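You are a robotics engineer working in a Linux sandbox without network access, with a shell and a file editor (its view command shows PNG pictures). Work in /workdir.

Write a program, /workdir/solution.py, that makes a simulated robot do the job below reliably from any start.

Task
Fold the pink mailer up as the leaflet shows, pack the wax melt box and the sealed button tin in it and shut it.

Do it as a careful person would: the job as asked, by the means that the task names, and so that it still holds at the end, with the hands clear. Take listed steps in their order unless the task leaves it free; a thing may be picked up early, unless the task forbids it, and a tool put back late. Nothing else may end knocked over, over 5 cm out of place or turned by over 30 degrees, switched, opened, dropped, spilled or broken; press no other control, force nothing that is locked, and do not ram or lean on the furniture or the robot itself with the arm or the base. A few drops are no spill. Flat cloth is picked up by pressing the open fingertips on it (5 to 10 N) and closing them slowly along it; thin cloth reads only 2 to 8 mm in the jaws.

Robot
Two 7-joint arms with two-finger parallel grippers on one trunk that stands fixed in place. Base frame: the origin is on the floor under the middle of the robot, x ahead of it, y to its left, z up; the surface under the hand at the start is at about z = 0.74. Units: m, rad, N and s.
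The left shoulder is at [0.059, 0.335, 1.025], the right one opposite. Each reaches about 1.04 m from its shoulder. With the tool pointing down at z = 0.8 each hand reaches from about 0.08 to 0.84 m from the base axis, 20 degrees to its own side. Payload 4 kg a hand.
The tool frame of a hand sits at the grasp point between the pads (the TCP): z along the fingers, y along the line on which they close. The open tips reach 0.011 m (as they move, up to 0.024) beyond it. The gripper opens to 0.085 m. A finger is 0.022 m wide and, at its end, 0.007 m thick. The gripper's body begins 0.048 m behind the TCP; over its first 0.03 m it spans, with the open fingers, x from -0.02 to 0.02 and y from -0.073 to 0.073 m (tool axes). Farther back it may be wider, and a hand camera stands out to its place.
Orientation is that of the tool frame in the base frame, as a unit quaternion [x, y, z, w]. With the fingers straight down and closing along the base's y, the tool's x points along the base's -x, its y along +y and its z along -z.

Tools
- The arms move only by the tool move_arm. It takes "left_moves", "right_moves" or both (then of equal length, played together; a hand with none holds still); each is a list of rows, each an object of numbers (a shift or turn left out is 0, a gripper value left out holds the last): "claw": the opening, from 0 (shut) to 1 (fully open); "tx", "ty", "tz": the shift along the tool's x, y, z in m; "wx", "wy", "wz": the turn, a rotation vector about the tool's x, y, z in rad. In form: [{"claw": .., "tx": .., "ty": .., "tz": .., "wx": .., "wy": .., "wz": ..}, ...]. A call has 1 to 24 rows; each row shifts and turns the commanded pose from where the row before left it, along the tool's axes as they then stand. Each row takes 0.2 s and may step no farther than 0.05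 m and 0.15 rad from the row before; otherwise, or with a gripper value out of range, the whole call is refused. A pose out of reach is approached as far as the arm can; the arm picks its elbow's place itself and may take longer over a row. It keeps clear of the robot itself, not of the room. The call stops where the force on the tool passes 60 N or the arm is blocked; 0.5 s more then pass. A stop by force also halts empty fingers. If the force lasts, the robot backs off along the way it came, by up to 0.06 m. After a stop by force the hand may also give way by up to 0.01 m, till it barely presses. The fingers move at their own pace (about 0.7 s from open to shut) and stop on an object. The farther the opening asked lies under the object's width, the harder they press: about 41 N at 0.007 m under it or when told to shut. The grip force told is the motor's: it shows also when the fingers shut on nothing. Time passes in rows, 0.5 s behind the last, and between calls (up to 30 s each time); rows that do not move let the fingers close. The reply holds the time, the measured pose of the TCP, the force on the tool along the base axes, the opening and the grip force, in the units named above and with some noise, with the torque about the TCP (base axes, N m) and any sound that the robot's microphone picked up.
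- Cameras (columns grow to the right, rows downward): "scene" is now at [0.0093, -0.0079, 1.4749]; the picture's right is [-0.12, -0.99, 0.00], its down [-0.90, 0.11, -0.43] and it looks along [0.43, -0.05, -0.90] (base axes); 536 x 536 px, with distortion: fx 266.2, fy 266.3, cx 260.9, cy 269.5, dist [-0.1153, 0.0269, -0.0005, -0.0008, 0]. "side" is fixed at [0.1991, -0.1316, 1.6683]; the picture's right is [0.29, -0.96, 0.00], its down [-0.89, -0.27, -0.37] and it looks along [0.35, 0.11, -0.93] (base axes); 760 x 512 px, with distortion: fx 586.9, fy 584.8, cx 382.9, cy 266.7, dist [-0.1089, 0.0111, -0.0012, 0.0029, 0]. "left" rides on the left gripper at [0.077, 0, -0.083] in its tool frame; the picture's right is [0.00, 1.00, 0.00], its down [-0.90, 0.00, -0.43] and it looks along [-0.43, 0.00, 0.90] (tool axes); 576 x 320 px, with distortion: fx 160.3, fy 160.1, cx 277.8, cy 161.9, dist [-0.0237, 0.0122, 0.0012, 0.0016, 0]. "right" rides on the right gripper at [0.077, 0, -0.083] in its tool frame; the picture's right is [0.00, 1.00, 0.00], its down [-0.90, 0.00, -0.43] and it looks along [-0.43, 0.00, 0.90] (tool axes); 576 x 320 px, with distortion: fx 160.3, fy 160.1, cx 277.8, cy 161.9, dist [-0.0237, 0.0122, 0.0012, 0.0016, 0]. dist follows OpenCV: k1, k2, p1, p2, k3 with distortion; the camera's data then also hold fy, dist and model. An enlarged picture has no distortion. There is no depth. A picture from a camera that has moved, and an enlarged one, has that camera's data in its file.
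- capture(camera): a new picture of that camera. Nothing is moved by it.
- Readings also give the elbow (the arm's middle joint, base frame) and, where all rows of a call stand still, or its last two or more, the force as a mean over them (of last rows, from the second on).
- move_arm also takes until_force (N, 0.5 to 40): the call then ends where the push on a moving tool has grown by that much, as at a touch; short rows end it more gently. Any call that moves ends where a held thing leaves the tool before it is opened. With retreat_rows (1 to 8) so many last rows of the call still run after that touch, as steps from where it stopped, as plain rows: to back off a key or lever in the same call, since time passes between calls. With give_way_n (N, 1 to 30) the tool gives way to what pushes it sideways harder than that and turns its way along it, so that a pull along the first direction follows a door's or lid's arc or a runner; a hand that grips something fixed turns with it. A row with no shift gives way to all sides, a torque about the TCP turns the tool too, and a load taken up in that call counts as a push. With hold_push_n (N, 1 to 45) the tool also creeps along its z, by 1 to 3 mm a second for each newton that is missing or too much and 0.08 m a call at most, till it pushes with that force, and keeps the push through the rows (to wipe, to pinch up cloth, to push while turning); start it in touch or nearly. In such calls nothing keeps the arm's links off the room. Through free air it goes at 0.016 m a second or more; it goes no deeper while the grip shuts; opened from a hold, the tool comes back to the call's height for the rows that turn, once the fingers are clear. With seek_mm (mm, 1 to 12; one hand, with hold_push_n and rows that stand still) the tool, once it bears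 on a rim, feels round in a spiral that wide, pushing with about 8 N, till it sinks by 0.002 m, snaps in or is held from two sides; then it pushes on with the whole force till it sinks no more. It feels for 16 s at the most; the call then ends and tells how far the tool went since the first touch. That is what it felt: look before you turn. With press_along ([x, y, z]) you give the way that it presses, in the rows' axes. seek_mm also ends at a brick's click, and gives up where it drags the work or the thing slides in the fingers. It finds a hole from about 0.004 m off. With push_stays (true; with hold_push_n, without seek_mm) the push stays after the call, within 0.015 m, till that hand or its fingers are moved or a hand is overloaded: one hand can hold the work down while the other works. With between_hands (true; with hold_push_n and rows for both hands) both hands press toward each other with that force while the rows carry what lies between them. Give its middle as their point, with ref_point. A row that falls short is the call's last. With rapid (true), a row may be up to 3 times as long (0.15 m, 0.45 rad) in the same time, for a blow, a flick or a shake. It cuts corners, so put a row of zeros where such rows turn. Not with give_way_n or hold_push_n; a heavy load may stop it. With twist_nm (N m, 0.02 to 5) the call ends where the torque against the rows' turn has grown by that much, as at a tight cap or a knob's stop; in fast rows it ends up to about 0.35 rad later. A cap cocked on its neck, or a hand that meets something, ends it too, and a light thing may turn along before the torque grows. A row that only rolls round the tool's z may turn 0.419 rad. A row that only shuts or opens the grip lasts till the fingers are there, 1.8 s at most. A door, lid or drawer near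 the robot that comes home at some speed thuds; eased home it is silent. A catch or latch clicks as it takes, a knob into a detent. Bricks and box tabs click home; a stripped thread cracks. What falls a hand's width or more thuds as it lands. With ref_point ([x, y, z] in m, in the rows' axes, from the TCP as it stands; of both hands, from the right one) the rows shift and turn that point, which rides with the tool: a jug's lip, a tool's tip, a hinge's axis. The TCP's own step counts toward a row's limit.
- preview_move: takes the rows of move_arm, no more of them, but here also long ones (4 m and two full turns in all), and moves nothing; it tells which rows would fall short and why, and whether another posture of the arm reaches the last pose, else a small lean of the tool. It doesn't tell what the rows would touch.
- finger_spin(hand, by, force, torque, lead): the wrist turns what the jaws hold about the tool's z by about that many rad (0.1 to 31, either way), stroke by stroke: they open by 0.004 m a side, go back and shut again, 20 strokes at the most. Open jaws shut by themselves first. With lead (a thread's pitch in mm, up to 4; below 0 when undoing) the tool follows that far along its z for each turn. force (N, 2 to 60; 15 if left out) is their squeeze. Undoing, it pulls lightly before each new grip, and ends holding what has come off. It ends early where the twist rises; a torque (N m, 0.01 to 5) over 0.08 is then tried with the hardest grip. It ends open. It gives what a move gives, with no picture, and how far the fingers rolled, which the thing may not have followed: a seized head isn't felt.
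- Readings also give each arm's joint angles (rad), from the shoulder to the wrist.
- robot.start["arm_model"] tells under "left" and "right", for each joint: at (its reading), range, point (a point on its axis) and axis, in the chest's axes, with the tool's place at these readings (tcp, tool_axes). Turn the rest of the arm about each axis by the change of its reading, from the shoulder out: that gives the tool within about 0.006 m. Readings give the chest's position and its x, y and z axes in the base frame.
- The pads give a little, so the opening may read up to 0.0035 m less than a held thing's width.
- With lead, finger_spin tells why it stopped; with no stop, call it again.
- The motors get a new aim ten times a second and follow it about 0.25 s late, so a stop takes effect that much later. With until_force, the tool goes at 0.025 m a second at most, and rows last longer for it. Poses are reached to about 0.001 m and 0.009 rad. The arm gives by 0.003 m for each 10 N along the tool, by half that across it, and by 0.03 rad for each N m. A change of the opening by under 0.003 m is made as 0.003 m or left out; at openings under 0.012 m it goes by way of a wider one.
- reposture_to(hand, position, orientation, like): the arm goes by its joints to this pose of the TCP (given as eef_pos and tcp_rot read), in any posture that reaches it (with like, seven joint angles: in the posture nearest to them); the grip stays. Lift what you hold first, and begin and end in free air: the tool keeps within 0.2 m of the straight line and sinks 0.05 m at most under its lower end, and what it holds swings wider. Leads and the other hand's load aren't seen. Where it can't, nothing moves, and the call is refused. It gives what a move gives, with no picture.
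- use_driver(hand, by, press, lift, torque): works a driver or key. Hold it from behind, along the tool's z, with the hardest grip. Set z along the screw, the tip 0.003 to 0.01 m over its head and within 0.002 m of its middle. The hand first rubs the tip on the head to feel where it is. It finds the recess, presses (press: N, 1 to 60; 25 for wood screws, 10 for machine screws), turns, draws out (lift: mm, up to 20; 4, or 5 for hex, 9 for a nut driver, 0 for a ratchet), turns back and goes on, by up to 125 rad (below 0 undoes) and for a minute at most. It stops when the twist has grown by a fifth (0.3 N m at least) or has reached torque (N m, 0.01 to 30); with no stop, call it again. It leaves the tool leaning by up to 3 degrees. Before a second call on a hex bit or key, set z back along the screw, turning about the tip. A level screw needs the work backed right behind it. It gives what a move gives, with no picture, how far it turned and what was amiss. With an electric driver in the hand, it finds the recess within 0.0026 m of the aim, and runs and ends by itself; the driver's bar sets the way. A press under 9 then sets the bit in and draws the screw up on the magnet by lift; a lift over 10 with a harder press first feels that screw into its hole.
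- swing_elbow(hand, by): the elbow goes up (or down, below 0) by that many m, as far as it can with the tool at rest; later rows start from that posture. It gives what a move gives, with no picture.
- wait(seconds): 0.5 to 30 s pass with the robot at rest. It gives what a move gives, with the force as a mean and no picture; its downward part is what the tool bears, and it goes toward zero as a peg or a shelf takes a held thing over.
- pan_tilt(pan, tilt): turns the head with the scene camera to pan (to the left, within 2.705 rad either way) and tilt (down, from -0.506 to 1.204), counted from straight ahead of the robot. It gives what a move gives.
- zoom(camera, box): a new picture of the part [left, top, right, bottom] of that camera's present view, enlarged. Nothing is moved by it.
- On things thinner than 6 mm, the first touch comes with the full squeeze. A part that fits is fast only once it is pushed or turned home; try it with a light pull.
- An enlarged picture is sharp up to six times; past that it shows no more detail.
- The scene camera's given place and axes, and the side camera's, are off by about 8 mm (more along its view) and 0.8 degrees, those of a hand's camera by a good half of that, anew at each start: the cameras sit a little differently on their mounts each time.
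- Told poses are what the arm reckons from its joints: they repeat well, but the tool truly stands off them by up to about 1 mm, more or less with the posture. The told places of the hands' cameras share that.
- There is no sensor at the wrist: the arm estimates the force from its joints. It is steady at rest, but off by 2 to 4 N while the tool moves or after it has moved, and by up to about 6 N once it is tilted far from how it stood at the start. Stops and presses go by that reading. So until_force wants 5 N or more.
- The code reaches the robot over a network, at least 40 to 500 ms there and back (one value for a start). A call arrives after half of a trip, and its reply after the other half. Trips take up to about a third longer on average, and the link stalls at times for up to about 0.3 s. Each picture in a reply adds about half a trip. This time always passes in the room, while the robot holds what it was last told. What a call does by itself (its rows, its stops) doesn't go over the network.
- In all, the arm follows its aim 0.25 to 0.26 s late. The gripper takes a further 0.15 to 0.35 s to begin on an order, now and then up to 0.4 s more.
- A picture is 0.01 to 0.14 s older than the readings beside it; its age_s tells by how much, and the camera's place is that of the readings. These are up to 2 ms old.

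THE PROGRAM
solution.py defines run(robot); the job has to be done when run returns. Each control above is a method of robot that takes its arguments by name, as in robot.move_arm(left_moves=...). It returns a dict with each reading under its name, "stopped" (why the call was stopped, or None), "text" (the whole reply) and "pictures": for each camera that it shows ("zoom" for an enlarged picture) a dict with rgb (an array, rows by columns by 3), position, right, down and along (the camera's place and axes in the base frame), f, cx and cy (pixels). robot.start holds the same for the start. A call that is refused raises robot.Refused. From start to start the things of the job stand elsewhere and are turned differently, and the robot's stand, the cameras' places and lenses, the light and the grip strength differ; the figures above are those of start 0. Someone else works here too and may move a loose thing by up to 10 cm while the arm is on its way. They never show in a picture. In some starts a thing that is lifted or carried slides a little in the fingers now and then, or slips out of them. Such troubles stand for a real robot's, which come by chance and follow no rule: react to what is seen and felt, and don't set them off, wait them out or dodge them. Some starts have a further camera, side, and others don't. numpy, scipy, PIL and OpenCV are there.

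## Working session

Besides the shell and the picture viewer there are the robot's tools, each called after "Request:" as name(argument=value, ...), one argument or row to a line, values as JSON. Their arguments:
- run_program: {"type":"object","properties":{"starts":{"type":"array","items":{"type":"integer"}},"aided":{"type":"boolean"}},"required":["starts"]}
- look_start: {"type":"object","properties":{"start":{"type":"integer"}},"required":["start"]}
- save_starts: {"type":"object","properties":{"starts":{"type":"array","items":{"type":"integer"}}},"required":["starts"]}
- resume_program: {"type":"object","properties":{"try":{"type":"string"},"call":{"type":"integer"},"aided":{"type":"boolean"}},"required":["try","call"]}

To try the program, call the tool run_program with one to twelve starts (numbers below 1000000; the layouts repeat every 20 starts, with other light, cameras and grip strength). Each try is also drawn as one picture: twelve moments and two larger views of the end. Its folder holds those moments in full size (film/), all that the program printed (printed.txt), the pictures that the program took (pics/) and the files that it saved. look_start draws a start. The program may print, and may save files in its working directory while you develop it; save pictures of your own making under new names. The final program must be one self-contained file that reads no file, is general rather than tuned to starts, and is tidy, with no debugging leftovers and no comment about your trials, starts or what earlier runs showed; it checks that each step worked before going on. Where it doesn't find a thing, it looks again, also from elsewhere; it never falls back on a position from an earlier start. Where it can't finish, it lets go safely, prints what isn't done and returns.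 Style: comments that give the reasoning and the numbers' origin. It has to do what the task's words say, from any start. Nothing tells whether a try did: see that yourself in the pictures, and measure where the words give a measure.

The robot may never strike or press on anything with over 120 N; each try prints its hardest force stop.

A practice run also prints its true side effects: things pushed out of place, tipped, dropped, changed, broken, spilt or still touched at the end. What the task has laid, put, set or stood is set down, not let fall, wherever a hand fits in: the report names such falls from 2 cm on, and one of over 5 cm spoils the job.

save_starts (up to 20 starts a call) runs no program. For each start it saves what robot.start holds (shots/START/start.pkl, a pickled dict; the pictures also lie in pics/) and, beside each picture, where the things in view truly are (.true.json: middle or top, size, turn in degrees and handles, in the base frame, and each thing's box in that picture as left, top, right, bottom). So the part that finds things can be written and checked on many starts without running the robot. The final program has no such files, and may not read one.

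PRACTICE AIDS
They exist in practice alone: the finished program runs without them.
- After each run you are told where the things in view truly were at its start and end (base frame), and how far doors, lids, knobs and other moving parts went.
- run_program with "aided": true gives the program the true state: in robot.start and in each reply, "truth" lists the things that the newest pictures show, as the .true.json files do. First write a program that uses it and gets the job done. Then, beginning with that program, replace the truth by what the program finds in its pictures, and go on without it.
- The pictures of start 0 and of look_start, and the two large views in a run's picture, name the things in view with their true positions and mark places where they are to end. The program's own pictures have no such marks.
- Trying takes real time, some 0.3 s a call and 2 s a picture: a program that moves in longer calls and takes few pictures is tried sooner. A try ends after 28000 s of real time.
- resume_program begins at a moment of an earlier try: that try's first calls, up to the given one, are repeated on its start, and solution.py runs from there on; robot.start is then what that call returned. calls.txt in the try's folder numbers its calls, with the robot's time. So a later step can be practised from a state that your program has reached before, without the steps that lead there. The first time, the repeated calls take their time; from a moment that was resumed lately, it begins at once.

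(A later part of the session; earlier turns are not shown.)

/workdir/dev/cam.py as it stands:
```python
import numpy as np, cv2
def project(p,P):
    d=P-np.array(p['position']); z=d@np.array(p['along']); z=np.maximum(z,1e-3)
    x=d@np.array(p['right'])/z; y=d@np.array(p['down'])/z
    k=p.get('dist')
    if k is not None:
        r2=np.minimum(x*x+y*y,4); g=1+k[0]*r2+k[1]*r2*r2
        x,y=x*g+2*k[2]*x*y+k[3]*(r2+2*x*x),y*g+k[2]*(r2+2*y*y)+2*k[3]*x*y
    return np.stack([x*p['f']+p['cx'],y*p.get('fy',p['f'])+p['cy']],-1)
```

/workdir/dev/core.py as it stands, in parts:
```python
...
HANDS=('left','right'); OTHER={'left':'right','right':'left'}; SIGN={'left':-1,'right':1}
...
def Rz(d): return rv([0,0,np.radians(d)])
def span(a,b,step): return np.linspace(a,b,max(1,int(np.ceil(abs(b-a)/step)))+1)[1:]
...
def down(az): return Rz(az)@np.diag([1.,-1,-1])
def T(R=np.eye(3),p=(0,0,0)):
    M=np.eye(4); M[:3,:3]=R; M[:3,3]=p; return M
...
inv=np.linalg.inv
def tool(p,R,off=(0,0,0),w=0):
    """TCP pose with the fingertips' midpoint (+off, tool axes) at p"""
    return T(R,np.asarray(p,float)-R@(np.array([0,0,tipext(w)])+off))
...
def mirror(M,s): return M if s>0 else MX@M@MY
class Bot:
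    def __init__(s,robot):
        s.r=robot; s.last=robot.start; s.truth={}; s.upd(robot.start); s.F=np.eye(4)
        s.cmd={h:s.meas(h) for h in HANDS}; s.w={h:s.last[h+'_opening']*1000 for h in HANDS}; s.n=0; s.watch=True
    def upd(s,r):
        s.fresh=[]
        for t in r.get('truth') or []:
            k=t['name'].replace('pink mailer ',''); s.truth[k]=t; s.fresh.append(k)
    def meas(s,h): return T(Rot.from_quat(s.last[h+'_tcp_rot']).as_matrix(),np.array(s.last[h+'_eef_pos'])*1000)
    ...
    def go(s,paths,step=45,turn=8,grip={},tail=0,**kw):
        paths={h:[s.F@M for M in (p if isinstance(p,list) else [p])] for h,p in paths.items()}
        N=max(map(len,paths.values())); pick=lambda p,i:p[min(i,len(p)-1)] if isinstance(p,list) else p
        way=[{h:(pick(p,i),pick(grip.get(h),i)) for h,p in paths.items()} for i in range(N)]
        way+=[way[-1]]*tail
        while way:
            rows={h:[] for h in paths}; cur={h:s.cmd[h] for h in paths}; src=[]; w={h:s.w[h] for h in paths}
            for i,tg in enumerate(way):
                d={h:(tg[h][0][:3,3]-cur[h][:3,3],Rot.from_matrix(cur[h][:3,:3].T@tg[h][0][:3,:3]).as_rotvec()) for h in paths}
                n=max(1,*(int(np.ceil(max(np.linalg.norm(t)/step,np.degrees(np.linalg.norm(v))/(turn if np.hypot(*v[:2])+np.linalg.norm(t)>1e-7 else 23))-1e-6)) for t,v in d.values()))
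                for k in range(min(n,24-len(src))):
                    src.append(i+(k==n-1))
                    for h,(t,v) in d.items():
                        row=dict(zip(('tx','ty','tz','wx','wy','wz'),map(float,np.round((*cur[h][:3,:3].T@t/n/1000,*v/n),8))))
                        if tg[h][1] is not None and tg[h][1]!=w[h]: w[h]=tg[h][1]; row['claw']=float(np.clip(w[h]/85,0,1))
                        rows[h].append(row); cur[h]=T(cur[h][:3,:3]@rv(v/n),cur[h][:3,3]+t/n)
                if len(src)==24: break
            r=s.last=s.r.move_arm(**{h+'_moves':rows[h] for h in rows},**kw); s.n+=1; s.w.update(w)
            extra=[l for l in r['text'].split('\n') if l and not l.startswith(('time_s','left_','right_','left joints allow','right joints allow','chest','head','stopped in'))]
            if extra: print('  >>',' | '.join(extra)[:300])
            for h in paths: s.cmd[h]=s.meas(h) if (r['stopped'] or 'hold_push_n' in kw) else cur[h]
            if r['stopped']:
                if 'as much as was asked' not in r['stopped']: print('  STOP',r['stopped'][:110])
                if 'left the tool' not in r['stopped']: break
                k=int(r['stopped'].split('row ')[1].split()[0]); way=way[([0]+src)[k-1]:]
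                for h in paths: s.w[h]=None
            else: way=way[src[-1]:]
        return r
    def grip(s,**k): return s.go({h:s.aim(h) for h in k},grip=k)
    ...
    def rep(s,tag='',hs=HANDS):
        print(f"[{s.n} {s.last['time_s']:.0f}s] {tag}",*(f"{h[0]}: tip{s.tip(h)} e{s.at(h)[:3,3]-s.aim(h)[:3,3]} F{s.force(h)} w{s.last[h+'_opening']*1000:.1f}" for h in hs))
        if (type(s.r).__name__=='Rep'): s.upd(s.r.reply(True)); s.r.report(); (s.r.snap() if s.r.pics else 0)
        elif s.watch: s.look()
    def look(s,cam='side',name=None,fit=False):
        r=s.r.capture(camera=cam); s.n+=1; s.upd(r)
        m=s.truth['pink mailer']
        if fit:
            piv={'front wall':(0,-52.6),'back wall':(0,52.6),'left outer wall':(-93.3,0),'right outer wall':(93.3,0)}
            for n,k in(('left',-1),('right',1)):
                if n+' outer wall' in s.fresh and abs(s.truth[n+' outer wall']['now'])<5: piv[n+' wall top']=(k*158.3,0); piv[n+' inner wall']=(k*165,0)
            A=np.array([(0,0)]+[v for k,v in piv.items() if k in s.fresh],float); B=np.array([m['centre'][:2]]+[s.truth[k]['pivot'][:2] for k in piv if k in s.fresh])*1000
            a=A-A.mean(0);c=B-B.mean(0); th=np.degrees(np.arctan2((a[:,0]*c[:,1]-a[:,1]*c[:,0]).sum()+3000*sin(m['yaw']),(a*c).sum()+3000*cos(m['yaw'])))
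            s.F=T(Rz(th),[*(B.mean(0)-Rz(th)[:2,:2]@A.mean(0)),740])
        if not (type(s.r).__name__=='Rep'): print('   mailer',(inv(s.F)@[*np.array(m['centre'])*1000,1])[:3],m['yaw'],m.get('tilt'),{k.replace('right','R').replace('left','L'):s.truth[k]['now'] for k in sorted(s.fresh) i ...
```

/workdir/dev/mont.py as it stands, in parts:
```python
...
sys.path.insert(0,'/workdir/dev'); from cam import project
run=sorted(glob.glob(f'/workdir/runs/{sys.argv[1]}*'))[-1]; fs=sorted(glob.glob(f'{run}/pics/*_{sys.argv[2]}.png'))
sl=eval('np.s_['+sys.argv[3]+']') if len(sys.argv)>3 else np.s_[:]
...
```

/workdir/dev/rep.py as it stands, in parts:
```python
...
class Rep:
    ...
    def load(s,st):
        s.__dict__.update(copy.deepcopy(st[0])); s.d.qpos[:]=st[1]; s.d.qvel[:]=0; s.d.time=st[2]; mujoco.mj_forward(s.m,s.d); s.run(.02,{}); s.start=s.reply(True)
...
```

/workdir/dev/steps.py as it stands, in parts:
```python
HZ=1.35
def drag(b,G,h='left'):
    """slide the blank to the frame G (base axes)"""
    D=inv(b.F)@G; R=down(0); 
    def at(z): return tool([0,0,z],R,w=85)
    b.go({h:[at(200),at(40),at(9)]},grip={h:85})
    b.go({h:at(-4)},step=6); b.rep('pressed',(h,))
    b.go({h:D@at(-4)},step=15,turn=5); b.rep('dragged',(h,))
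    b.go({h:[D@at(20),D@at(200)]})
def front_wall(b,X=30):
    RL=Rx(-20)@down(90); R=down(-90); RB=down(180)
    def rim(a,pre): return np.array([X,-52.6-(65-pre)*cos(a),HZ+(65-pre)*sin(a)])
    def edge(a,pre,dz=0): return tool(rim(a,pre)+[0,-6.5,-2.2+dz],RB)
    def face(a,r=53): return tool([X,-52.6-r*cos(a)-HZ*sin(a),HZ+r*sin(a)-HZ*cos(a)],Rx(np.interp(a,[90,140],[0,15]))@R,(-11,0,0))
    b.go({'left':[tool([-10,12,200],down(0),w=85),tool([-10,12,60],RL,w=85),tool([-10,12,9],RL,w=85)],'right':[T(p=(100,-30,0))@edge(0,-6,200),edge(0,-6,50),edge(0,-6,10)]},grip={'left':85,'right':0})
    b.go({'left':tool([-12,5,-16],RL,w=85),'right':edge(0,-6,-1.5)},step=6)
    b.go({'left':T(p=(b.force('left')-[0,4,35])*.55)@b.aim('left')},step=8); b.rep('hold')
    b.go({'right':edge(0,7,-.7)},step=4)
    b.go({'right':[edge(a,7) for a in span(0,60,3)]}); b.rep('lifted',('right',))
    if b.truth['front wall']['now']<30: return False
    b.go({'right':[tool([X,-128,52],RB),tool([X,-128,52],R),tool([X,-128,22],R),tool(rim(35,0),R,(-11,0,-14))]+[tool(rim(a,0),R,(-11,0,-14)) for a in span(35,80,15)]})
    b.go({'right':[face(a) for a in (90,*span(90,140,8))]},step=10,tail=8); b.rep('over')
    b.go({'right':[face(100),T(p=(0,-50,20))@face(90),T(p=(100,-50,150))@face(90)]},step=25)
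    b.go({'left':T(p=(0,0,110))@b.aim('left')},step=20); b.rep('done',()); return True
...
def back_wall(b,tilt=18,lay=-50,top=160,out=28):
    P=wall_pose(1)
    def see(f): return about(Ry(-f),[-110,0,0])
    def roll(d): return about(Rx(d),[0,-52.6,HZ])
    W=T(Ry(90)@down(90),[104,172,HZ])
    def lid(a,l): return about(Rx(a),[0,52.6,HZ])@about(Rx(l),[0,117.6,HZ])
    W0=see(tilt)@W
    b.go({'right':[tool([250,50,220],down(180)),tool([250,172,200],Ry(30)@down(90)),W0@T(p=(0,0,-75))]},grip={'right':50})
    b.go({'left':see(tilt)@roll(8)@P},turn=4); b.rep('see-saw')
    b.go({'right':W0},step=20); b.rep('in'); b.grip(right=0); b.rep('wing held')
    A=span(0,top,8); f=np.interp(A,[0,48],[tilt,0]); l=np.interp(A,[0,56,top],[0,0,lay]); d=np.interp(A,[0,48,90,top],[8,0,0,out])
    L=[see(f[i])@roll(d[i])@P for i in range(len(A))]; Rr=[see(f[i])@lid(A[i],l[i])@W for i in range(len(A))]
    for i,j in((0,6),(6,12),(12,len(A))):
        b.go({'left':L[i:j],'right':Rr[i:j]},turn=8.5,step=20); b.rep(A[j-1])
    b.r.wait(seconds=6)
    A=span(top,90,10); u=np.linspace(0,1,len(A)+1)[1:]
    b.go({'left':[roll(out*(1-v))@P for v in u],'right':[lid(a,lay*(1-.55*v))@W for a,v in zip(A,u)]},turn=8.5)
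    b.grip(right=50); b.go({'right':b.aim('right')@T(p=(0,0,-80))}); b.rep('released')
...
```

View /workdir/dev/v.png

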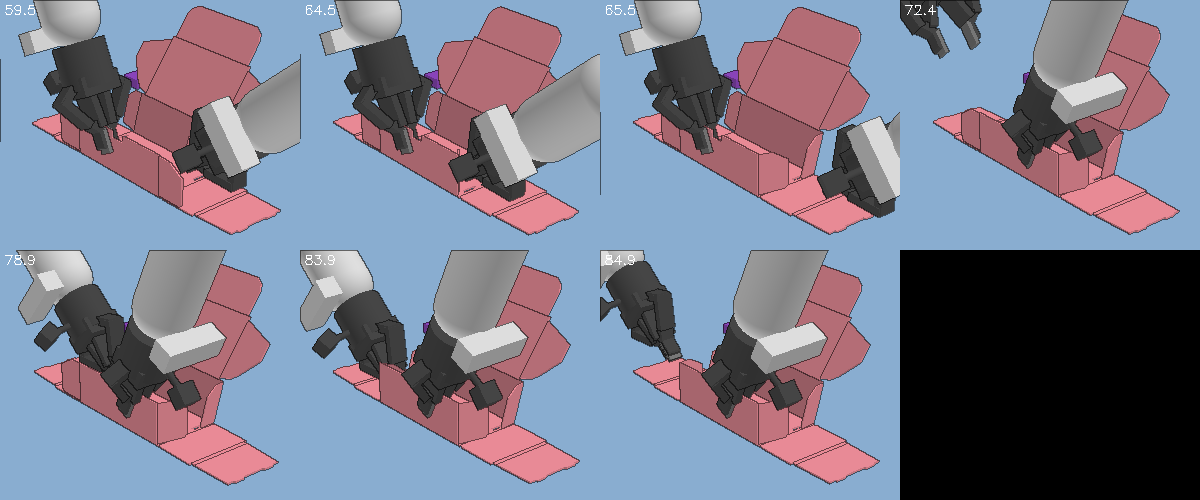

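```bash
cd /workdir; for f in runs/01[0-7]*/printed.txt runs/019*/printed.txt runs/02[0-2]*/printed.txt; do if grep -qE "1[45][0-9]\.[0-9]" $f; then echo $f; grep -E "ear" $f | cut -c1-200 | tail -12; fi; done | head -60; ls runs/025_start0; python3 -c "
import pickle;S=pickle.load(open('shots/0/start.pkl','rb'));print(S['arm_model']['right']['range'],S['arm_model']['left']['range'])"
```

```text
runs/012_start0/printed.txt
runs/015_start0/printed.txt
runs/016_start0/printed.txt
calls.txt
film
film.png
pics
printed.txt
solution.py
[[-3.05433, 3.05433], [-2.19911, 2.19911], [-3.05433, 3.05433], [0.03491, 2.53073], [-3.05433, 3.05433], [-2.04204, 2.04204], [-3.05433, 3.05433]] [[-3.05433, 3.05433], [-2.19911, 2.19911], [-3.05433, 3.05433], [0.03491, 2.53073], [-3.05433, 3.05433], [-2.04204, 2.04204], [-3.05433, 3.05433]]
```

```bash
cd /workdir; tail -22 runs/016_start0/printed.txt | cut -c1-220; tail -12 runs/015_start0/printed.txt | cut -c1-220;  tail -8 runs/012_start0/printed.txt | cut -c1-220
```

```text
real 22.00602889060974 49.1
[10] off r: tip[  45.4 -100.1   35.3] err[ 0.3 -0.6 -0.1] F[0.7 3.4 1.7]
   [108.2] -> [63.3]
[12] 110 r: tip[ 44.8 -46.3  47.7] err[-0.3 -1.3  0.4] F[-1.  -0.5  2. ]
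[12] w r: tip[ 44.9 -46.4  47.8] err[-0.1 -1.4  0.5] F[-0.  -0.4  2.6]
real 65.43609428405762 86.0
[14] off r: tip[  45.7 -100.3   35. ] err[ 0.7 -0.8 -0.4] F[-0.6  4.4  2. ]
   [107.1] -> [63.3]
[16] 110 r: tip[ 44.7 -46.1  47.7] err[-0.3 -1.1  0.4] F[-1.3  0.2  1.9]
[16] w r: tip[ 44.9 -46.   47.4] err[-0.1 -1.   0.1] F[0.5 1.3 3.2]
[16] w r: tip[ 45.  -46.   47.4] err[-0.1 -1.   0.1] F[0.4 1.1 3.2]
real 135.29506397247314 153.7
[18] off r: tip[  45.4 -100.2   34.8] err[ 0.3 -0.8 -0.6] F[-0.3  3.2  1.5]
   [107.1] -> [63.3]
[20] 110 r: tip[ 45.2 -45.9  47.6] err[ 0.2 -0.9  0.3] F[-1.6 -1.4  3.5]
[20] w r: tip[ 45.5 -45.9  47.5] err[ 0.5 -1.   0.2] F[ 0.1 -1.5  3.8]
[20] w r: tip[ 45.7 -45.9  47.5] err[ 0.6 -0.9  0.2] F[ 0.4 -1.3  4. ]
[20] w r: tip[ 45.7 -45.9  47.5] err[ 0.6 -0.9  0.2] F[ 0.3 -0.8  4. ]
[20] w r: tip[ 45.7 -45.9  47.5] err[ 0.6 -0.9  0.2] F[ 0.4 -0.9  3.9]
real 255.07831478118896 283.1
[22] off r: tip[ 45.3 -99.7  35.5] err[ 0.2 -0.2  0.1] F[0.1 4.9 0.9]
   [106.5] -> [63.3]
[5] hold l: tip[-51.6  42.5  -0.4] err[0. 0. 0.] F[-1.7 -0.1  5.5]
   mailer [ 9.8 -0.4  2. ] -103.0 0 {'front wall': 14.8}
   refit shift [ 9.8 -0.3  0. ] dyaw 0.7
[7] under r: tip[  44.8 -122.     6.7] err[-0.2  0.  -0.3] F[-0.8  1.3  0.6]
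[8] 130 r: tip[ 44.  -30.5  38.4] err[-0.8 -1.9  0.1] F[-1.  -1.8  3.1]
   [120.2] -> [63.9] [63.9]
[13] 150 r: tip[ 44.  -16.6  27.3] err[-0.9 -0.5  3. ] F[-2.  -1.1  9.4]
   [140.5] -> [75.9] [75.9]
[18] 168 r: tip[ 44.1 -11.1  19.5] err[-0.7 -1.5 10.8] F[ 1.6 -4.8 30. ]
   [155.3] -> [86.1] [86.1]
[23] 168 r: tip[ 44.4 -11.1  16.3] err[-0.4 -1.4  7.6] F[ 1.1 -3.9 24.3]
   [159.7] -> [95.7] [95.7]
    ~~~~~~^^^^^^^^^^^^^^^
  File "solution.py", line 82, in look
    s.state()
    ~~~~~~~^^
  File "solution.py", line 84, in state
    m=s.truth['pink mailer']
      ~~~~~~~^^^^^^^^^^^^^^^
KeyError: 'pink mailer'
```

```bash
cd /workdir; python3 - <<'E'
import json,glob
for s in range(20):
    o={}
    for f in glob.glob(f'shots/{s}/pics/*.true.json'):
        j=json.load(open(f)); j=j if isinstance(j,list) else j.get('things',j)
        for t in j: o[t['name']]=t
    print(s,[(k[:4],[round(v,3) for v in o[k].get('centre',o[k].get('middle'))],o[k].get('yaw')) for k in('pink mailer','wax melt box','sealed button tin') if k in o], len(glob.glob(f'shots/{s}/pics/*.png')))
E
cat dev/top.py
```

```text
0 [('pink', [0.445, -0.039, 0.741], -104.0), ('wax ', [0.638, 0.145, 0.748], -112.0), ('seal', [0.599, -0.323, 0.748], -141.0)] 4
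1 [('pink', [0.338, -0.014, 0.741], -67.0), ('wax ', [0.642, 0.285, 0.748], -62.0), ('seal', [0.59, -0.238, 0.748], -53.0)] 4
2 [('pink', [0.449, 0.051, 0.741], -105.0), ('wax ', [0.614, 0.274, 0.748], 165.0), ('seal', [0.666, -0.204, 0.748], -160.0)] 4
3 [('pink', [0.534, -0.122, 0.741], -59.0), ('wax ', [0.531, 0.214, 0.748], -172.0), ('seal', [0.631, -0.386, 0.748], 19.0)] 4
4 [('pink', [0.476, 0.083, 0.741], -75.0), ('wax ', [0.698, 0.323, 0.748], 172.0), ('seal', [0.749, -0.236, 0.748], -143.0)] 4
5 [('pink', [0.453, -0.127, 0.741], -40.0), ('wax ', [0.513, 0.176, 0.748], -124.0), ('seal', [0.731, -0.321, 0.748], -84.0)] 4
6 [('pink', [0.438, 0.03, 0.741], -75.0), ('wax ', [0.508, 0.25, 0.748], -140.0), ('seal', [0.485, -0.26, 0.748], 30.0)] 4
7 [('pink', [0.403, 0.038, 0.741], -83.0), ('wax ', [0.443, 0.327, 0.748], 121.0), ('seal', [0.58, -0.164, 0.748], 47.0)] 4
8 [('pink', [0.386, 0.097, 0.741], -95.0), ('wax ', [0.577, 0.315, 0.748], 28.0), ('seal', [0.571, -0.136, 0.748], -112.0)] 4
9 [('pink', [0.468, -0.027, 0.741], 39.0), ('wax ', [0.608, 0.234, 0.748], 159.0), ('seal', [0.584, -0.243, 0.748], -40.0)] 4
10 [('pink', [0.393, 0.003, 0.741], -94.0), ('wax ', [0.561, 0.257, 0.748], 96.0), ('seal', [0.651, -0.193, 0.748], -8.0)] 4
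11 [('pink', [0.416, 0.026, 0.741], -70.0), ('wax ', [0.667, 0.277, 0.748], 98.0), ('seal', [0.635, -0.232, 0.748], -180.0)] 4
12 [('pink', [0.364, -0.053, 0.741], -56.0), ('wax ', [0.627, 0.231, 0.748], 97.0), ('seal', [0.611, -0.244, 0.748], -10.0)] 4
13 [('pink', [0.371, -0.053, 0.741], -114.0), ('wax ', [0.56, 0.224, 0.748], -100.0), ('seal', [0.518, -0.306, 0.748], 82.0)] 4
14 [('pink', [0.467, 0.028, 0.741], -98.0), ('wax ', [0.659, 0.204, 0.748], 14.0), ('seal', [0.675, -0.217, 0.748], 119.0)] 4
15 [('pink', [0.528, 0.031, 0.741], -115.0), ('wax ', [0.72, 0.203, 0.748], -75.0), ('seal', [0.621, -0.288, 0.748], 56.0)] 4
16 [('pink', [0.39, 0.067, 0.741], -102.0), ('wax ', [0.455, 0.369, 0.748], 107.0), ('seal', [0.501, -0.154, 0.748], 51.0)] 4
17 [('pink', [0.437, 0.087, 0.741], -67.0), ('wax ', [0.661, 0.339, 0.748], -176.0), ('seal', [0.482, -0.255, 0.748], -166.0)] 4
18 [('pink', [0.457, 0.015, 0.741], -83.0), ('wax ', [0.66, 0.242, 0.748], -19.0), ('seal', [0.617, -0.223, 0.748], -36.0)] 4
19 [('pink', [0.409, 0.027, 0.741], -87.0), ('wax ', [0.651, 0.19, 0.748], -160.0), ('seal', [0.527, -0.171, 0.748], -35.0)] 4
import pickle,sys; sys.path.insert(0,'dev')
from cam import *
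S=420
Y,X=np.meshgrid(np.arange(0.55,-0.5,-1/S),np.arange(0.95,0.15,-1/S))
P=np.stack([X,Y,X*0+0.74],-1); ims=[]
for s in range(20):
    p=pickle.load(open(f'shots/{s}/start.pkl','rb'))['pictures']['scene']
    uv=project(p,P).astype('f4'); im=cv2.remap(p['rgb'],uv[...,0],uv[...,1],cv2.INTER_CUBIC)
    for x in (0.3,0.5,0.7): cv2.line(im,(0,int((0.95-x)*S)),(500,int((0.95-x)*S)),(255,255,0),1)
    cv2.line(im,(int(0.55*S),0),(int(0.55*S),500),(255,255,0),1)
    cv2.putText(im,str(s),(5,25),0,0.9,(255,0,0),2); ims.append(im)
cv2.imwrite('dev/v.png',np.vstack([np.hstack(ims[r*4:r*4+4]) for r in range(5)])[:,:,::-1])
```

```bash
cd /workdir; python3 - <<'E'
s=open('dev/core.py').read()
s=s.replace("s.n=0; s.watch=True\n","""s.n=0; s.watch=True; s.states={}; s.sim=type(robot).__name__=='Rep'
        if STATE and not s.sim: s.n,cmd,s.w,F=STATE; s.cmd={h:np.array(v) for h,v in cmd.items()}; s.F=np.array(F)
    def keep(s):
        s.states[s.n]=(s.n,{h:v.tolist() for h,v in s.cmd.items()},{h:v if v is None else float(v) for h,v in s.w.items()},s.F.tolist())
        if not s.sim: open('states.txt','w').write(repr(s.states))
    def wait(s,t): s.last=s.r.wait(seconds=t); s.n+=1; s.keep()
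""")
s=s.replace("            else: way=way[src[-1]:]\n        return r","            else: way=way[src[-1]:]\n        s.keep(); return r")
s=s.replace("        if not (type(s.r).__name__=='Rep'): print","        s.keep()\n        if not s.sim: print")
s=s.replace("class Bot:","STATE=None\nclass Bot:")
open('dev/core.py','w').write(s)
s=open('dev/steps.py').read().replace('b.r.wait(seconds=6)','b.wait(6)')
i=s.index('def drag'); j=s.index('def front_wall')
s=s[:i]+'''def drag(b,G):
    """slide the blank to the frame G (base axes)"""
    D=inv(b.F)@G; a=np.degrees(np.arctan2(D[1,0],D[0,0])); yaw=np.degrees(np.arctan2(b.F[1,0],b.F[0,0]))
    def at(h,z): return T(Rz(-90-yaw-a/2))@tool([100*SIGN[h],0,z],down(90))
    b.go({h:[at(h,150),at(h,30),at(h,9)] for h in HANDS},grip={h:0 for h in HANDS})
    b.go({h:at(h,-1) for h in HANDS},step=5); b.rep('pressed')
    b.go({h:[T(Rz(a*u),D[:3,3]*u)@at(h,-1) for u in span(0,1,1/max(abs(a)/5,np.linalg.norm(D[:3,3])/12,1))] for h in HANDS}); b.rep('dragged')
    b.go({h:[D@at(h,20),D@at(h,150)] for h in HANDS})
'''+s[j:]
open('dev/steps.py','w').write(s)
E
cat > dev/mk.sh <<'E'
# mk.sh [RUN CALL]: solution.py from the dev parts, with the state of that moment for a resumed try
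cd /workdir; cat dev/core.py dev/steps.py dev/e1.py > solution.py
if [ -n "$1" ]; then python3 - "$1" "$2" <<'P'
import sys,glob
S=eval(open(sorted(glob.glob(f'runs/{sys.argv[1]}*'))[0]+'/states.txt').read())
s=open('solution.py').read().replace('STATE=None','STATE='+repr(S[int(sys.argv[2])])); open('solution.py','w').write(s)
P
fi
E
cat > dev/e1.py <<'E'
def run(robot):
    b=Bot(robot); b.look(fit=True)
    drag(b,T(Rz(-90),[b.F[0,3],b.F[1,3]*.5,740])); b.look(fit=True); print(b.F[:2,3])
    if not front_wall(b): return
    b.wait(10); b.look()
E
python3 - <<'E'
import sys; sys.path.insert(0,'/workdir/dev')
import os; os.chdir('/workdir')
from rep import Rep
for f in('core','steps','e1'): exec(open(f'dev/{f}.py').read())
r=Rep(yaw=-60,xy=(.45,-.1),mu_t=.45); r.pics=False; run(r)
E
sh dev/mk.sh
```

```text
[4 6s] pressed l: tip[-96.6  25.9   2.2] e[-0.  -0.   3.2] F[-0.  -0.   6.1] w0.0 r: tip[ 96.6 -25.9   2.2] e[0.  0.  3.2] F[0.  0.  6.1] w0.0
    C: L.apad-base 1, L.apad-Louter 3, L.bpad-base 2, L.bpad-Louter 3, R.apad-base 2, R.apad-Router 3, R.bpad-base 2, R.bpad-Router 3 [left j6=2.00 j7=3.05 ERR368]
    A:  | base [ 450.  -100.   741.3] [-60.  -0.  -0.]
[5 8s] dragged l: tip[-113.9   94.8    2.2] e[ 0.1 -0.9  3.2] F[ 0.2 -1.6  6.1] w0.0 r: tip[ 27.9 -45.6   2.2] e[0.5 0.2 3.2] F[1.  0.3 6.1] w0.0
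    C: L.apad-base 14, L.apad-Louter 17, L.bpad-base 16, L.bpad-Louter 9, R.apad-base 30, R.apad-Router 11, R.bpad-base 23, R.bpad-Router 11, tin-Rinner 1 [left j7=3.05 ERR572]
    A:  | base [450.7 -56.  741.3] [-85.5  -0.    0. ]
[450.7 -56. ]
[11 17s] hold l: tip[-10.3  10.9   6.4] e[-0.1  1.9 18.2] F[-0.1  3.6 34.6] w86.6 r: tip[  30.  -130.1   -0.5] e[0.  0.  1.9] F[-0.   0.   3.6] w0.0
    C: L.apad-base 22, L.bpad-base 22, R.apad-table 2, R.bpad-table 2 [left j6=2.04 j7=3.05 ERR875]
    A:  | base [450.6 -56.  741.3] [-85.5  -0.   -0. ]
[13 22s] lifted r: tip[ 30.  -92.9  54. ] e[ 0.  -4.6  4.7] F[ 0.1 -8.8  8.8] w0.0
    C: L.apad-base 17, L.bpad-base 17, R.apad-front 1, R.apad-table 6, R.bpad-front 11, R.bpad-table 16
    A: front 56/27 | base [450.7 -56.  741.3] [-85.5   0.   -0. ]
[15 28s] over l: tip[-10.3  10.1   6.4] e[-0.  1. 18.] F[-0.1  2.  34.2] w87.2 r: tip[ 30.  -26.   37.9] e[-0.  -2.5  4.3] F[-0.  -4.8  8.2] w0.0
    C: base-Lfrontear 46, base-Rfrontear 46, Lfrontear-Louter 7, L.apad-base 17, L.bpad-base 17, Rfrontear-Router 7, R.afol-front 19, R.apad-front 15, R.bfol-front 19, R.bpad-front 15
    A: front 134/80, Lfrontear -10/0, Rfrontear -10/0 | base [450.8 -56.  741.3] [-85.5   0.   -0. ]
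[17 32s] done
    C: base-Lfrontear 40, base-Rfrontear 40, Lfrontear-Louter 5, L.apad-base 18, L.bpad-base 18, Rfrontear-Router 5, R.apad-front 4, R.bpad-front 5
    A: front 80/80 | base [450.7 -56.  741.3] [-85.5   0.    0. ]
```

Request:
run_program(
  starts=[3,6,14],
  aided=true,
)

```text
start 3: the program ran to its end; ended at 21 s after 17 calls; force stops 0; side effects: none; picture: runs/026_start3/film.png
truly, at the start (base frame, m): pink mailer middle [0.534, -0.122, 0.741], turned -59.0 degrees; wax melt box middle [0.531, 0.214, 0.748], turned -172.0 degrees; pink mailer inside top [0.537, -0.12, 0.743], turned -59.0 degrees; sealed button tin middle [0.631, -0.386, 0.748], turned 19.0 degrees; pink mailer right front ear middle [0.52, -0.262, 0.741], turned to -0.0 degrees (shut 90.0, open 0.0); pink mailer right inner wall middle [0.635, -0.291, 0.741], turned to 0.0 degrees (shut 90.0, open 0.0); pink mailer right wall top middle [0.617, -0.261, 0.741], turned to 0.0 degrees (shut 90.0, open 0.0); pink mailer right outer wall middle [0.599, -0.23, 0.741], turned to -0.0 degrees (shut 90.0, open 0.0); pink mailer left inner wall middle [0.432, 0.047, 0.741], turned to 0.0 degrees (shut 90.0, open 0.0); pink mailer left back ear middle [0.547, 0.018, 0.741], turned to 0.0 degrees (shut 90.0, open 0.0); pink mailer left lid wing middle [0.623, 0.055, 0.741], turned to 0.0 degrees (shut 90.0, open 0.0); brass v letter middle [0.64, -0.577, 0.754], turned -90.0 degrees; pink mailer left wall top middle [0.45, 0.017, 0.741], turned to 0.0 degrees (shut 90.0, open 0.0); pink mailer left outer wall middle [0.469, -0.014, 0.741], turned to -0.0 degrees (shut 90.0, open 0.0); pink mailer front wall middle [0.461, -0.166, 0.741], turned to 0.0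 degrees (shut 90.0, open 0.0); corrugated card layer middle [0.479, 0.362, 0.754], turned -90.0 degrees
truly, at the end (base frame, m): pink mailer middle [0.534, -0.122, 0.741], turned -59.0 degrees; wax melt box middle [0.531, 0.214, 0.748], turned -172.0 degrees; pink mailer inside top [0.537, -0.12, 0.743], turned -59.0 degrees; sealed button tin middle [0.631, -0.386, 0.748], turned 19.0 degrees; pink mailer right front ear middle [0.52, -0.262, 0.741], turned to -0.0 degrees (shut 90.0, open 0.0); pink mailer right outer wall middle [0.599, -0.23, 0.741], turned to -0.0 degrees (shut 90.0, open 0.0); pink mailer left inner wall middle [0.432, 0.047, 0.741], turned to 0.0 degrees (shut 90.0, open 0.0); pink mailer right wall top middle [0.617, -0.261, 0.741], turned to 0.0 degrees (shut 90.0, open 0.0); pink mailer left wall top middle [0.45, 0.017, 0.741], turned to 0.0 degrees (shut 90.0, open 0.0); pink mailer left back ear middle [0.547, 0.018, 0.741], turned to 0.0 degrees (shut 90.0, open 0.0); pink mailer right inner wall middle [0.635, -0.291, 0.741], turned to 0.0 degrees (shut 90.0, open 0.0); pink mailer left lid wing middle [0.623, 0.055, 0.741], turned to 0.0 degrees (shut 90.0, open 0.0); pink mailer left outer wall middle [0.469, -0.014, 0.741], turned to -0.0 degrees (shut 90.0, open 0.0); pink mailer front wall middle [0.461, -0.166, 0.741], turned to 0.0 degrees (shut 90.0, open 0.0); pink mailer right back ear middle [0.664, -0.176, 0.741], turned to 0.0 degrees (shut 90.0, open 0.0); pink mailer back wall middle [0.607, -0.078, 0.741], turned to -0.0 degrees (shut 90.0, open 0.0)
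truly, parts that move: pink mailer right front ear turns from 90 (shut) to 0 (open) degrees: -0 at the start, -0 to -0 on the way, -0 at the end; pink mailer right inner wall turns from 90 (shut) to 0 (open) degrees: 0 at the start, 0 to 0 on the way, 0 at the end; pink mailer right wall top turns from 90 (shut) to 0 (open) degrees: 0 at the start, 0 to 0 on the way, 0 at the end; pink mailer right outer wall turns from 90 (shut) to 0 (open) degrees: -0 at the start, -0 to -0 on the way, -0 at the end; pink mailer left inner wall turns from 90 (shut) to 0 (open) degrees: 0 at the start, 0 to 0 on the way, 0 at the end; pink mailer left back ear turns from 90 (shut) to 0 (open) degrees: 0 at the start, 0 to 0 on the way, 0 at the end; pink mailer left lid wing turns from 90 (shut) to 0 (open) degrees: 0 at the start, 0 to 0 on the way, 0 at the end; pink mailer left wall top turns from 90 (shut) to 0 (open) degrees: 0 at the start, 0 to 0 on the way, 0 at the end
   mailer [-0.   0.2  1. ] -59.0 0 {}
  >> right hand out of reach, approached as far as the arm can: row 7 (row 7: joint 6, 7 at its end (1 is at the shoulder); short by 0.003 m and 0.052 rad)
[4 4s] pressed l: tip[-196.    96.5  196.5] e[-99.5  69.8 197.5] F[-3.  -1.1 -0.7] w0.0 r: tip[186.  -96.1 175.9] e[ 89.6 -69.5 176.9] F[ 0.3 -0.3 -0.1] w0.0
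   mailer [-0.   0.2  1. ] -59.0 0 {}
  >> right hand out of reach, approached as far as the arm can: row 2 (row 2: joint 6, 7 at its end (1 is at the shoulder); short by 0.007 m and 0.07 rad)
[6 6s] dragged l: tip[-215.4   79.9  196.9] e[-94.1 -24.1 197.9] F[-0.5  0.5 -2.6] w0.0 r: tip[ 193.2 -106.6  175.8] e[176.5 -65.7 176.8] F[-0.2 -1.1 -0.6] w0.0
   mailer [-0.   0.2  1. ] -59.0 0 {}
  >> right hand out of reach, approached as far as the arm can: row 2 (row 2: joint 6, 7 at its end (1 is at the shoulder); short by 0.044 m and 0.0 rad)
   mailer [-0.   0.2  1. ] -59.0 0 {}
[ 533.9 -122.1]
  >> left hand out of reach, approached as far as the arm can: row 4 (row 4: joint 6, 7 at its end (1 is at the shoulder); short by 0.009 m and 0.052 rad)
[13 14s] hold l: tip[-238.1  102.1  115. ] e[-227.8   94.5  150.7] F[0.2 0.8 1.1] w85.2 r: tip[141.6 -86.3  80.5] e[111.5  43.6  82.8] F[ 0.1 -0.3  0.2] w0.0
   mailer [-0.   0.2  1. ] -59.0 0 {}
[16 21s] lifted r: tip[118.4 -51.7 132.8] e[88.3 36.1 83.4] F[ 0.9 -1.1 -1.5] w0.0
   mailer [-0.   0.2  1. ] -59.0 0 {}

start 6: the program crashed; ended at 19 s after 17 calls; force stops 0; side effects: none; picture: runs/026_start6/film.png
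truly, at the start (base frame, m): pink mailer middle [0.438, 0.03, 0.741], turned -75.0 degrees; wax melt box middle [0.508, 0.25, 0.748], turned -140.0 degrees; pink mailer inside top [0.442, 0.031, 0.743], turned -75.0 degrees; sealed button tin middle [0.485, -0.26, 0.748], turned 30.0 degrees; blue daisy blotter middle [0.512, 0.412, 0.754], turned -90.0 degrees; corrugated card layer middle [0.595, 0.412, 0.754], turned -90.0 degrees; ribbed drying rack middle [0.471, 0.412, 0.746], turned -90.0 degrees; pink mailer left lid wing middle [0.572, 0.176, 0.741], turned to 0.0 degrees (shut 90.0, open 0.0); corrugated card layer middle [0.429, 0.412, 0.754], turned -90.0 degrees; pink mailer left back ear middle [0.489, 0.161, 0.741], turned to 0.0 degrees (shut 90.0, open 0.0); pink mailer left inner wall middle [0.386, 0.22, 0.741], turned to 0.0 degrees (shut 90.0, open 0.0); pink mailer left wall top middle [0.395, 0.186, 0.741], turned to 0.0 degrees (shut 90.0, open 0.0); pink mailer left outer wall middle [0.405, 0.152, 0.741], turned to -0.0 degrees (shut 90.0, open 0.0); pink viola blotter middle [0.346, 0.412, 0.754], turned -90.0 degrees; pink mailer right inner wall middle [0.489, -0.16, 0.741], turned to 0.0 degrees (shut 90.0, open 0.0); pink mailer lid middle [0.6, 0.074, 0.741], turned to -0.0 degrees (shut 90.0, open 0.0)
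truly, at the end (base frame, m): pink mailer middle [0.438, 0.03, 0.741], turned -75.0 degrees; wax melt box middle [0.508, 0.25, 0.748], turned -140.0 degrees; pink mailer inside top [0.442, 0.031, 0.743], turned -75.0 degrees; sealed button tin middle [0.485, -0.26, 0.748], turned 30.0 degrees; pink mailer left back ear middle [0.489, 0.161, 0.741], turned to 0.0 degrees (shut 90.0, open 0.0); pink mailer left inner wall middle [0.386, 0.22, 0.741], turned to 0.0 degrees (shut 90.0, open 0.0); pink mailer left wall top middle [0.395, 0.186, 0.741], turned to 0.0 degrees (shut 90.0, open 0.0); pink mailer left lid wing middle [0.572, 0.176, 0.741], turned to 0.0 degrees (shut 90.0, open 0.0); pink mailer left outer wall middle [0.405, 0.152, 0.741], turned to -0.0 degrees (shut 90.0, open 0.0); blue daisy blotter middle [0.512, 0.412, 0.754], turned -90.0 degrees; ribbed drying rack middle [0.471, 0.412, 0.746], turned -90.0 degrees; corrugated card layer middle [0.429, 0.412, 0.754], turned -90.0 degrees; corrugated card layer middle [0.595, 0.412, 0.754], turned -90.0 degrees; pink viola blotter middle [0.346, 0.412, 0.754], turned -90.0 degrees; pink mailer back wall middle [0.52, 0.052, 0.741], turned to -0.0 degrees (shut 90.0, open 0.0); pink mailer left front ear middle [0.328, 0.117, 0.741], turned to -0.0 degrees (shut 90.0, open 0.0)
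truly, parts that move: pink mailer left lid wing turns from 90 (shut) to 0 (open) degrees: 0 at the start, 0 to 0 on the way, 0 at the end; pink mailer left back ear turns from 90 (shut) to 0 (open) degrees: 0 at the start, 0 to 0 on the way, 0 at the end; pink mailer left inner wall turns from 90 (shut) to 0 (open) degrees: 0 at the start, 0 to 0 on the way, 0 at the end; pink mailer left wall top turns from 90 (shut) to 0 (open) degrees: 0 at the start, 0 to 0 on the way, 0 at the end; pink mailer left outer wall turns from 90 (shut) to 0 (open) degrees: -0 at the start, -0 to -0 on the way, -0 at the end; pink mailer right inner wall turns from 90 (shut) to 0 (open) degrees: 0 at the start, 0 to 0 on the way, 0 at the end; pink mailer lid turns from 90 (shut) to 0 (open) degrees: -0 at the start, -0 to -0 on the way, -0 at the end; pink mailer right wall top turns from 90 (shut) to 0 (open) degrees: 0 at the start, 0 to 0 on the way, 0 at the end
   mailer [0.3 0.2 1. ] -75.0 0 {}
  >> left hand out of reach, approached as far as the arm can: row 10 (row 10: joint 6, 7 at its end (1 is at the shoulder); short by 0.007 m and 0.105 rad)
[4 5s] pressed l: tip[-177.8  108.   123.4] e[-78.7  94.7 124.4] F[ 0.1 -0.3  1.2] w0.0 r: tip[194.9 -19.  163.7] e[ 95.7  -5.8 164.7] F[-0.3  0.1  1.8] w0.0
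   mailer [0.3 0.2 1. ] -75.0 0 {}
  >> left hand out of reach, approached as far as the arm can: row 1 (row 1: joint 6, 7 at its end (1 is at the shoulder); short by 0.004 m and 0.035 rad)
[6 6s] dragged l: tip[-180.2  109.5  123.8] e[-102.6   74.7  124.8] F[ 0.4 -0.9  0.6] w0.0 r: tip[202.3 -15.7 164.1] e[ 95.4  26.8 165.1] F[ 0.2  1.2 -1. ] w0.0
   mailer [0.3 0.2 1. ] -75.0 0 {}
  >> left hand out of reach, approached as far as the arm can: row 2 (row 2: joint 6, 7 at its end (1 is at the shoulder); short by 0.022 m and 0.0 rad)
   mailer [0.2 0.3 1. ] -75.0 0 {}
[437.7  30.2]
  >> left hand out of reach, approached as far as the arm can: row 1 (row 1: joint 6, 7 at its end (1 is at the shoulder); short by 0.006 m and 0.07 rad)
[13 13s] hold l: tip[-205.2  102.9   50.7] e[-193.8   95.8   86.4] F[ 0.5 -0.7  0.5] w85.2 r: tip[184.4  -4.6 142.7] e[154.3 125.4 145. ] F[0.5 0.1 1.9] w0.0
   mailer [0.2 0.3 1. ] -75.0 0 {}
[16 19s] lifted r: tip[184.   36.7 193.7] e[153.9 124.8 144.3] F[-0.1 -1.   1.4] w0.0
   mailer [0.2 0.3 1. ] -75.0 0 {}
Traceback (most recent call last):
  File "solution.py", line 187, in run
    if not front_wall(b): return
           ~~~~~~~~~~^^^
  File "solution.py", line 113, in front_wall
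    if b.truth['front wall']['now']<30: return False
       ~~~~~~~^^^^^^^^^^^^^^
KeyError: 'front wall'

start 14: the program ran to its end; ended at 22 s after 17 calls; force stops 0; side effects: none; picture: runs/026_start14/film.png
truly, at the start (base frame, m): pink mailer middle [0.467, 0.028, 0.741], turned -98.0 degrees; wax melt box middle [0.659, 0.204, 0.748], turned 14.0 degrees; pink mailer inside top [0.471, 0.027, 0.743], turned -98.0 degrees; sealed button tin middle [0.675, -0.217, 0.748], turned 119.0 degrees; pink mailer right inner wall middle [0.442, -0.168, 0.741], turned to 0.0 degrees (shut 90.0, open 0.0); pink mailer right wall top middle [0.446, -0.133, 0.741], turned to 0.0 degrees (shut 90.0, open 0.0); pink mailer left inner wall middle [0.493, 0.223, 0.741], turned to 0.0 degrees (shut 90.0, open 0.0); pink mailer right outer wall middle [0.451, -0.097, 0.741], turned to -0.0 degrees (shut 90.0, open 0.0); pink mailer left wall top middle [0.489, 0.188, 0.741], turned to 0.0 degrees (shut 90.0, open 0.0); pink mailer right back ear middle [0.535, -0.096, 0.741], turned to 0.0 degrees (shut 90.0, open 0.0); corrugated card layer middle [0.479, 0.412, 0.754], turned -90.0 degrees; pink mailer left outer wall middle [0.484, 0.152, 0.741], turned to -0.0 degrees (shut 90.0, open 0.0); pink viola blotter middle [0.396, 0.412, 0.754], turned -90.0 degrees; pink mailer left front ear middle [0.399, 0.151, 0.741], turned to -0.0 degrees (shut 90.0, open 0.0); ribbed drying rack middle [0.521, 0.412, 0.746], turned -90.0 degrees; pink mailer right lid wing middle [0.62, -0.1, 0.741], turned to 0.0 degrees (shut 90.0, open 0.0)
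truly, at the end (base frame, m): pink mailer middle [0.467, 0.028, 0.741], turned -98.0 degrees; wax melt box middle [0.659, 0.204, 0.748], turned 14.0 degrees; pink mailer inside top [0.471, 0.027, 0.743], turned -98.0 degrees; sealed button tin middle [0.675, -0.217, 0.748], turned 119.0 degrees; pink mailer left wall top middle [0.489, 0.188, 0.741], turned to 0.0 degrees (shut 90.0, open 0.0); pink mailer left outer wall middle [0.484, 0.152, 0.741], turned to -0.0 degrees (shut 90.0, open 0.0); pink mailer left inner wall middle [0.493, 0.223, 0.741], turned to 0.0 degrees (shut 90.0, open 0.0); pink mailer left front ear middle [0.399, 0.151, 0.741], turned to -0.0 degrees (shut 90.0, open 0.0); pink mailer left back ear middle [0.565, 0.129, 0.741], turned to 0.0 degrees (shut 90.0, open 0.0); pink mailer right inner wall middle [0.442, -0.168, 0.741], turned to 0.0 degrees (shut 90.0, open 0.0); pink mailer right wall top middle [0.446, -0.133, 0.741], turned to 0.0 degrees (shut 90.0, open 0.0); pink mailer right outer wall middle [0.451, -0.097, 0.741], turned to -0.0 degrees (shut 90.0, open 0.0); pink mailer front wall middle [0.383, 0.039, 0.741], turned to 0.0 degrees (shut 90.0, open 0.0); pink mailer right front ear middle [0.37, -0.074, 0.741], turned to -0.0 degrees (shut 90.0, open 0.0); pink mailer right back ear middle [0.535, -0.096, 0.741], turned to 0.0 degrees (shut 90.0, open 0.0); pink mailer back wall middle [0.552, 0.016, 0.741], turned to -0.0 degrees (shut 90.0, open 0.0)
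truly, parts that move: pink mailer right inner wall turns from 90 (shut) to 0 (open) degrees: 0 at the start, 0 to 0 on the way, 0 at the end; pink mailer right wall top turns from 90 (shut) to 0 (open) degrees: 0 at the start, 0 to 0 on the way, 0 at the end; pink mailer left inner wall turns from 90 (shut) to 0 (open) degrees: 0 at the start, 0 to 0 on the way, 0 at the end; pink mailer right outer wall turns from 90 (shut) to 0 (open) degrees: -0 at the start, -0 to -0 on the way, -0 at the end; pink mailer left wall top turns from 90 (shut) to 0 (open) degrees: 0 at the start, 0 to 0 on the way, 0 at the end; pink mailer right back ear turns from 90 (shut) to 0 (open) degrees: 0 at the start, 0 to 0 on the way, 0 at the end; pink mailer left outer wall turns from 90 (shut) to 0 (open) degrees: -0 at the start, -0 to -0 on the way, -0 at the end; pink mailer left front ear turns from 90 (shut) to 0 (open) degrees: -0 at the start, -0 to -0 on the way, -0 at the end
   mailer [-0.4 -0.5  1. ] -98.0 0 {}
  >> right hand out of reach, approached as far as the arm can: row 11 (row 11: joint 6, 7 at its end (1 is at the shoulder); short by 0.004 m and 0.07 rad)
[4 6s] pressed l: tip[-173.5  -17.6  112. ] e[-73.7 -10.9 113. ] F[-0.8  0.8  1.9] w0.0 r: tip[181.7  33.2 103. ] e[ 82.   26.7 104. ] F[-0.7  0.3  2.8] w0.0
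   mailer [-0.4 -0.5  1. ] -98.0 0 {}
  >> right hand out of reach, approached as far as the arm can: row 2 (row 2: joint 6, 7 at its end (1 is at the shoulder); short by 0.004 m and 0.035 rad)
[6 7s] dragged l: tip[-185.2  -32.4  112.6] e[-100.8  -14.6  113.6] F[ 0.9  0.7 -0.7] w0.0 r: tip[191.5  22.7 103.1] e[ 79.8   1.4 104.1] F[-0.3 -0.7  4.1] w0.0
   mailer [-0.4 -0.5  1. ] -98.0 0 {}
  >> right hand out of reach, approached as far as the arm can: row 2 (row 2: joint 6, 7 at its end (1 is at the shoulder); short by 0.011 m and 0.0 rad)
   mailer [-0.3 -0.4  1. ] -98.0 0 {}
[467.4  27.6]
  >> right hand out of reach, approached as far as the arm can: row 1 (row 1: joint 6, 7 at its end (1 is at the shoulder); short by 0.014 m and 0.105 rad)
[13 15s] hold l: tip[-158.3  -34.9   89.4] e[-145.7  -41.4  124.5] F[-1.9 -0.9 -0.2] w85.1 r: tip[198.7  18.3  92.3] e[168.7 148.2  94.6] F[0.  0.4 4.8] w0.0
   mailer [-0.3 -0.4  1. ] -98.0 0 {}
[16 21s] lifted r: tip[201.5 -23.7 143.5] e[171.6  64.2  94.1] F[-0.7 -1.7  1.5] w0.0
   mailer [-0.3 -0.4  1. ] -98.0 0 {}
```

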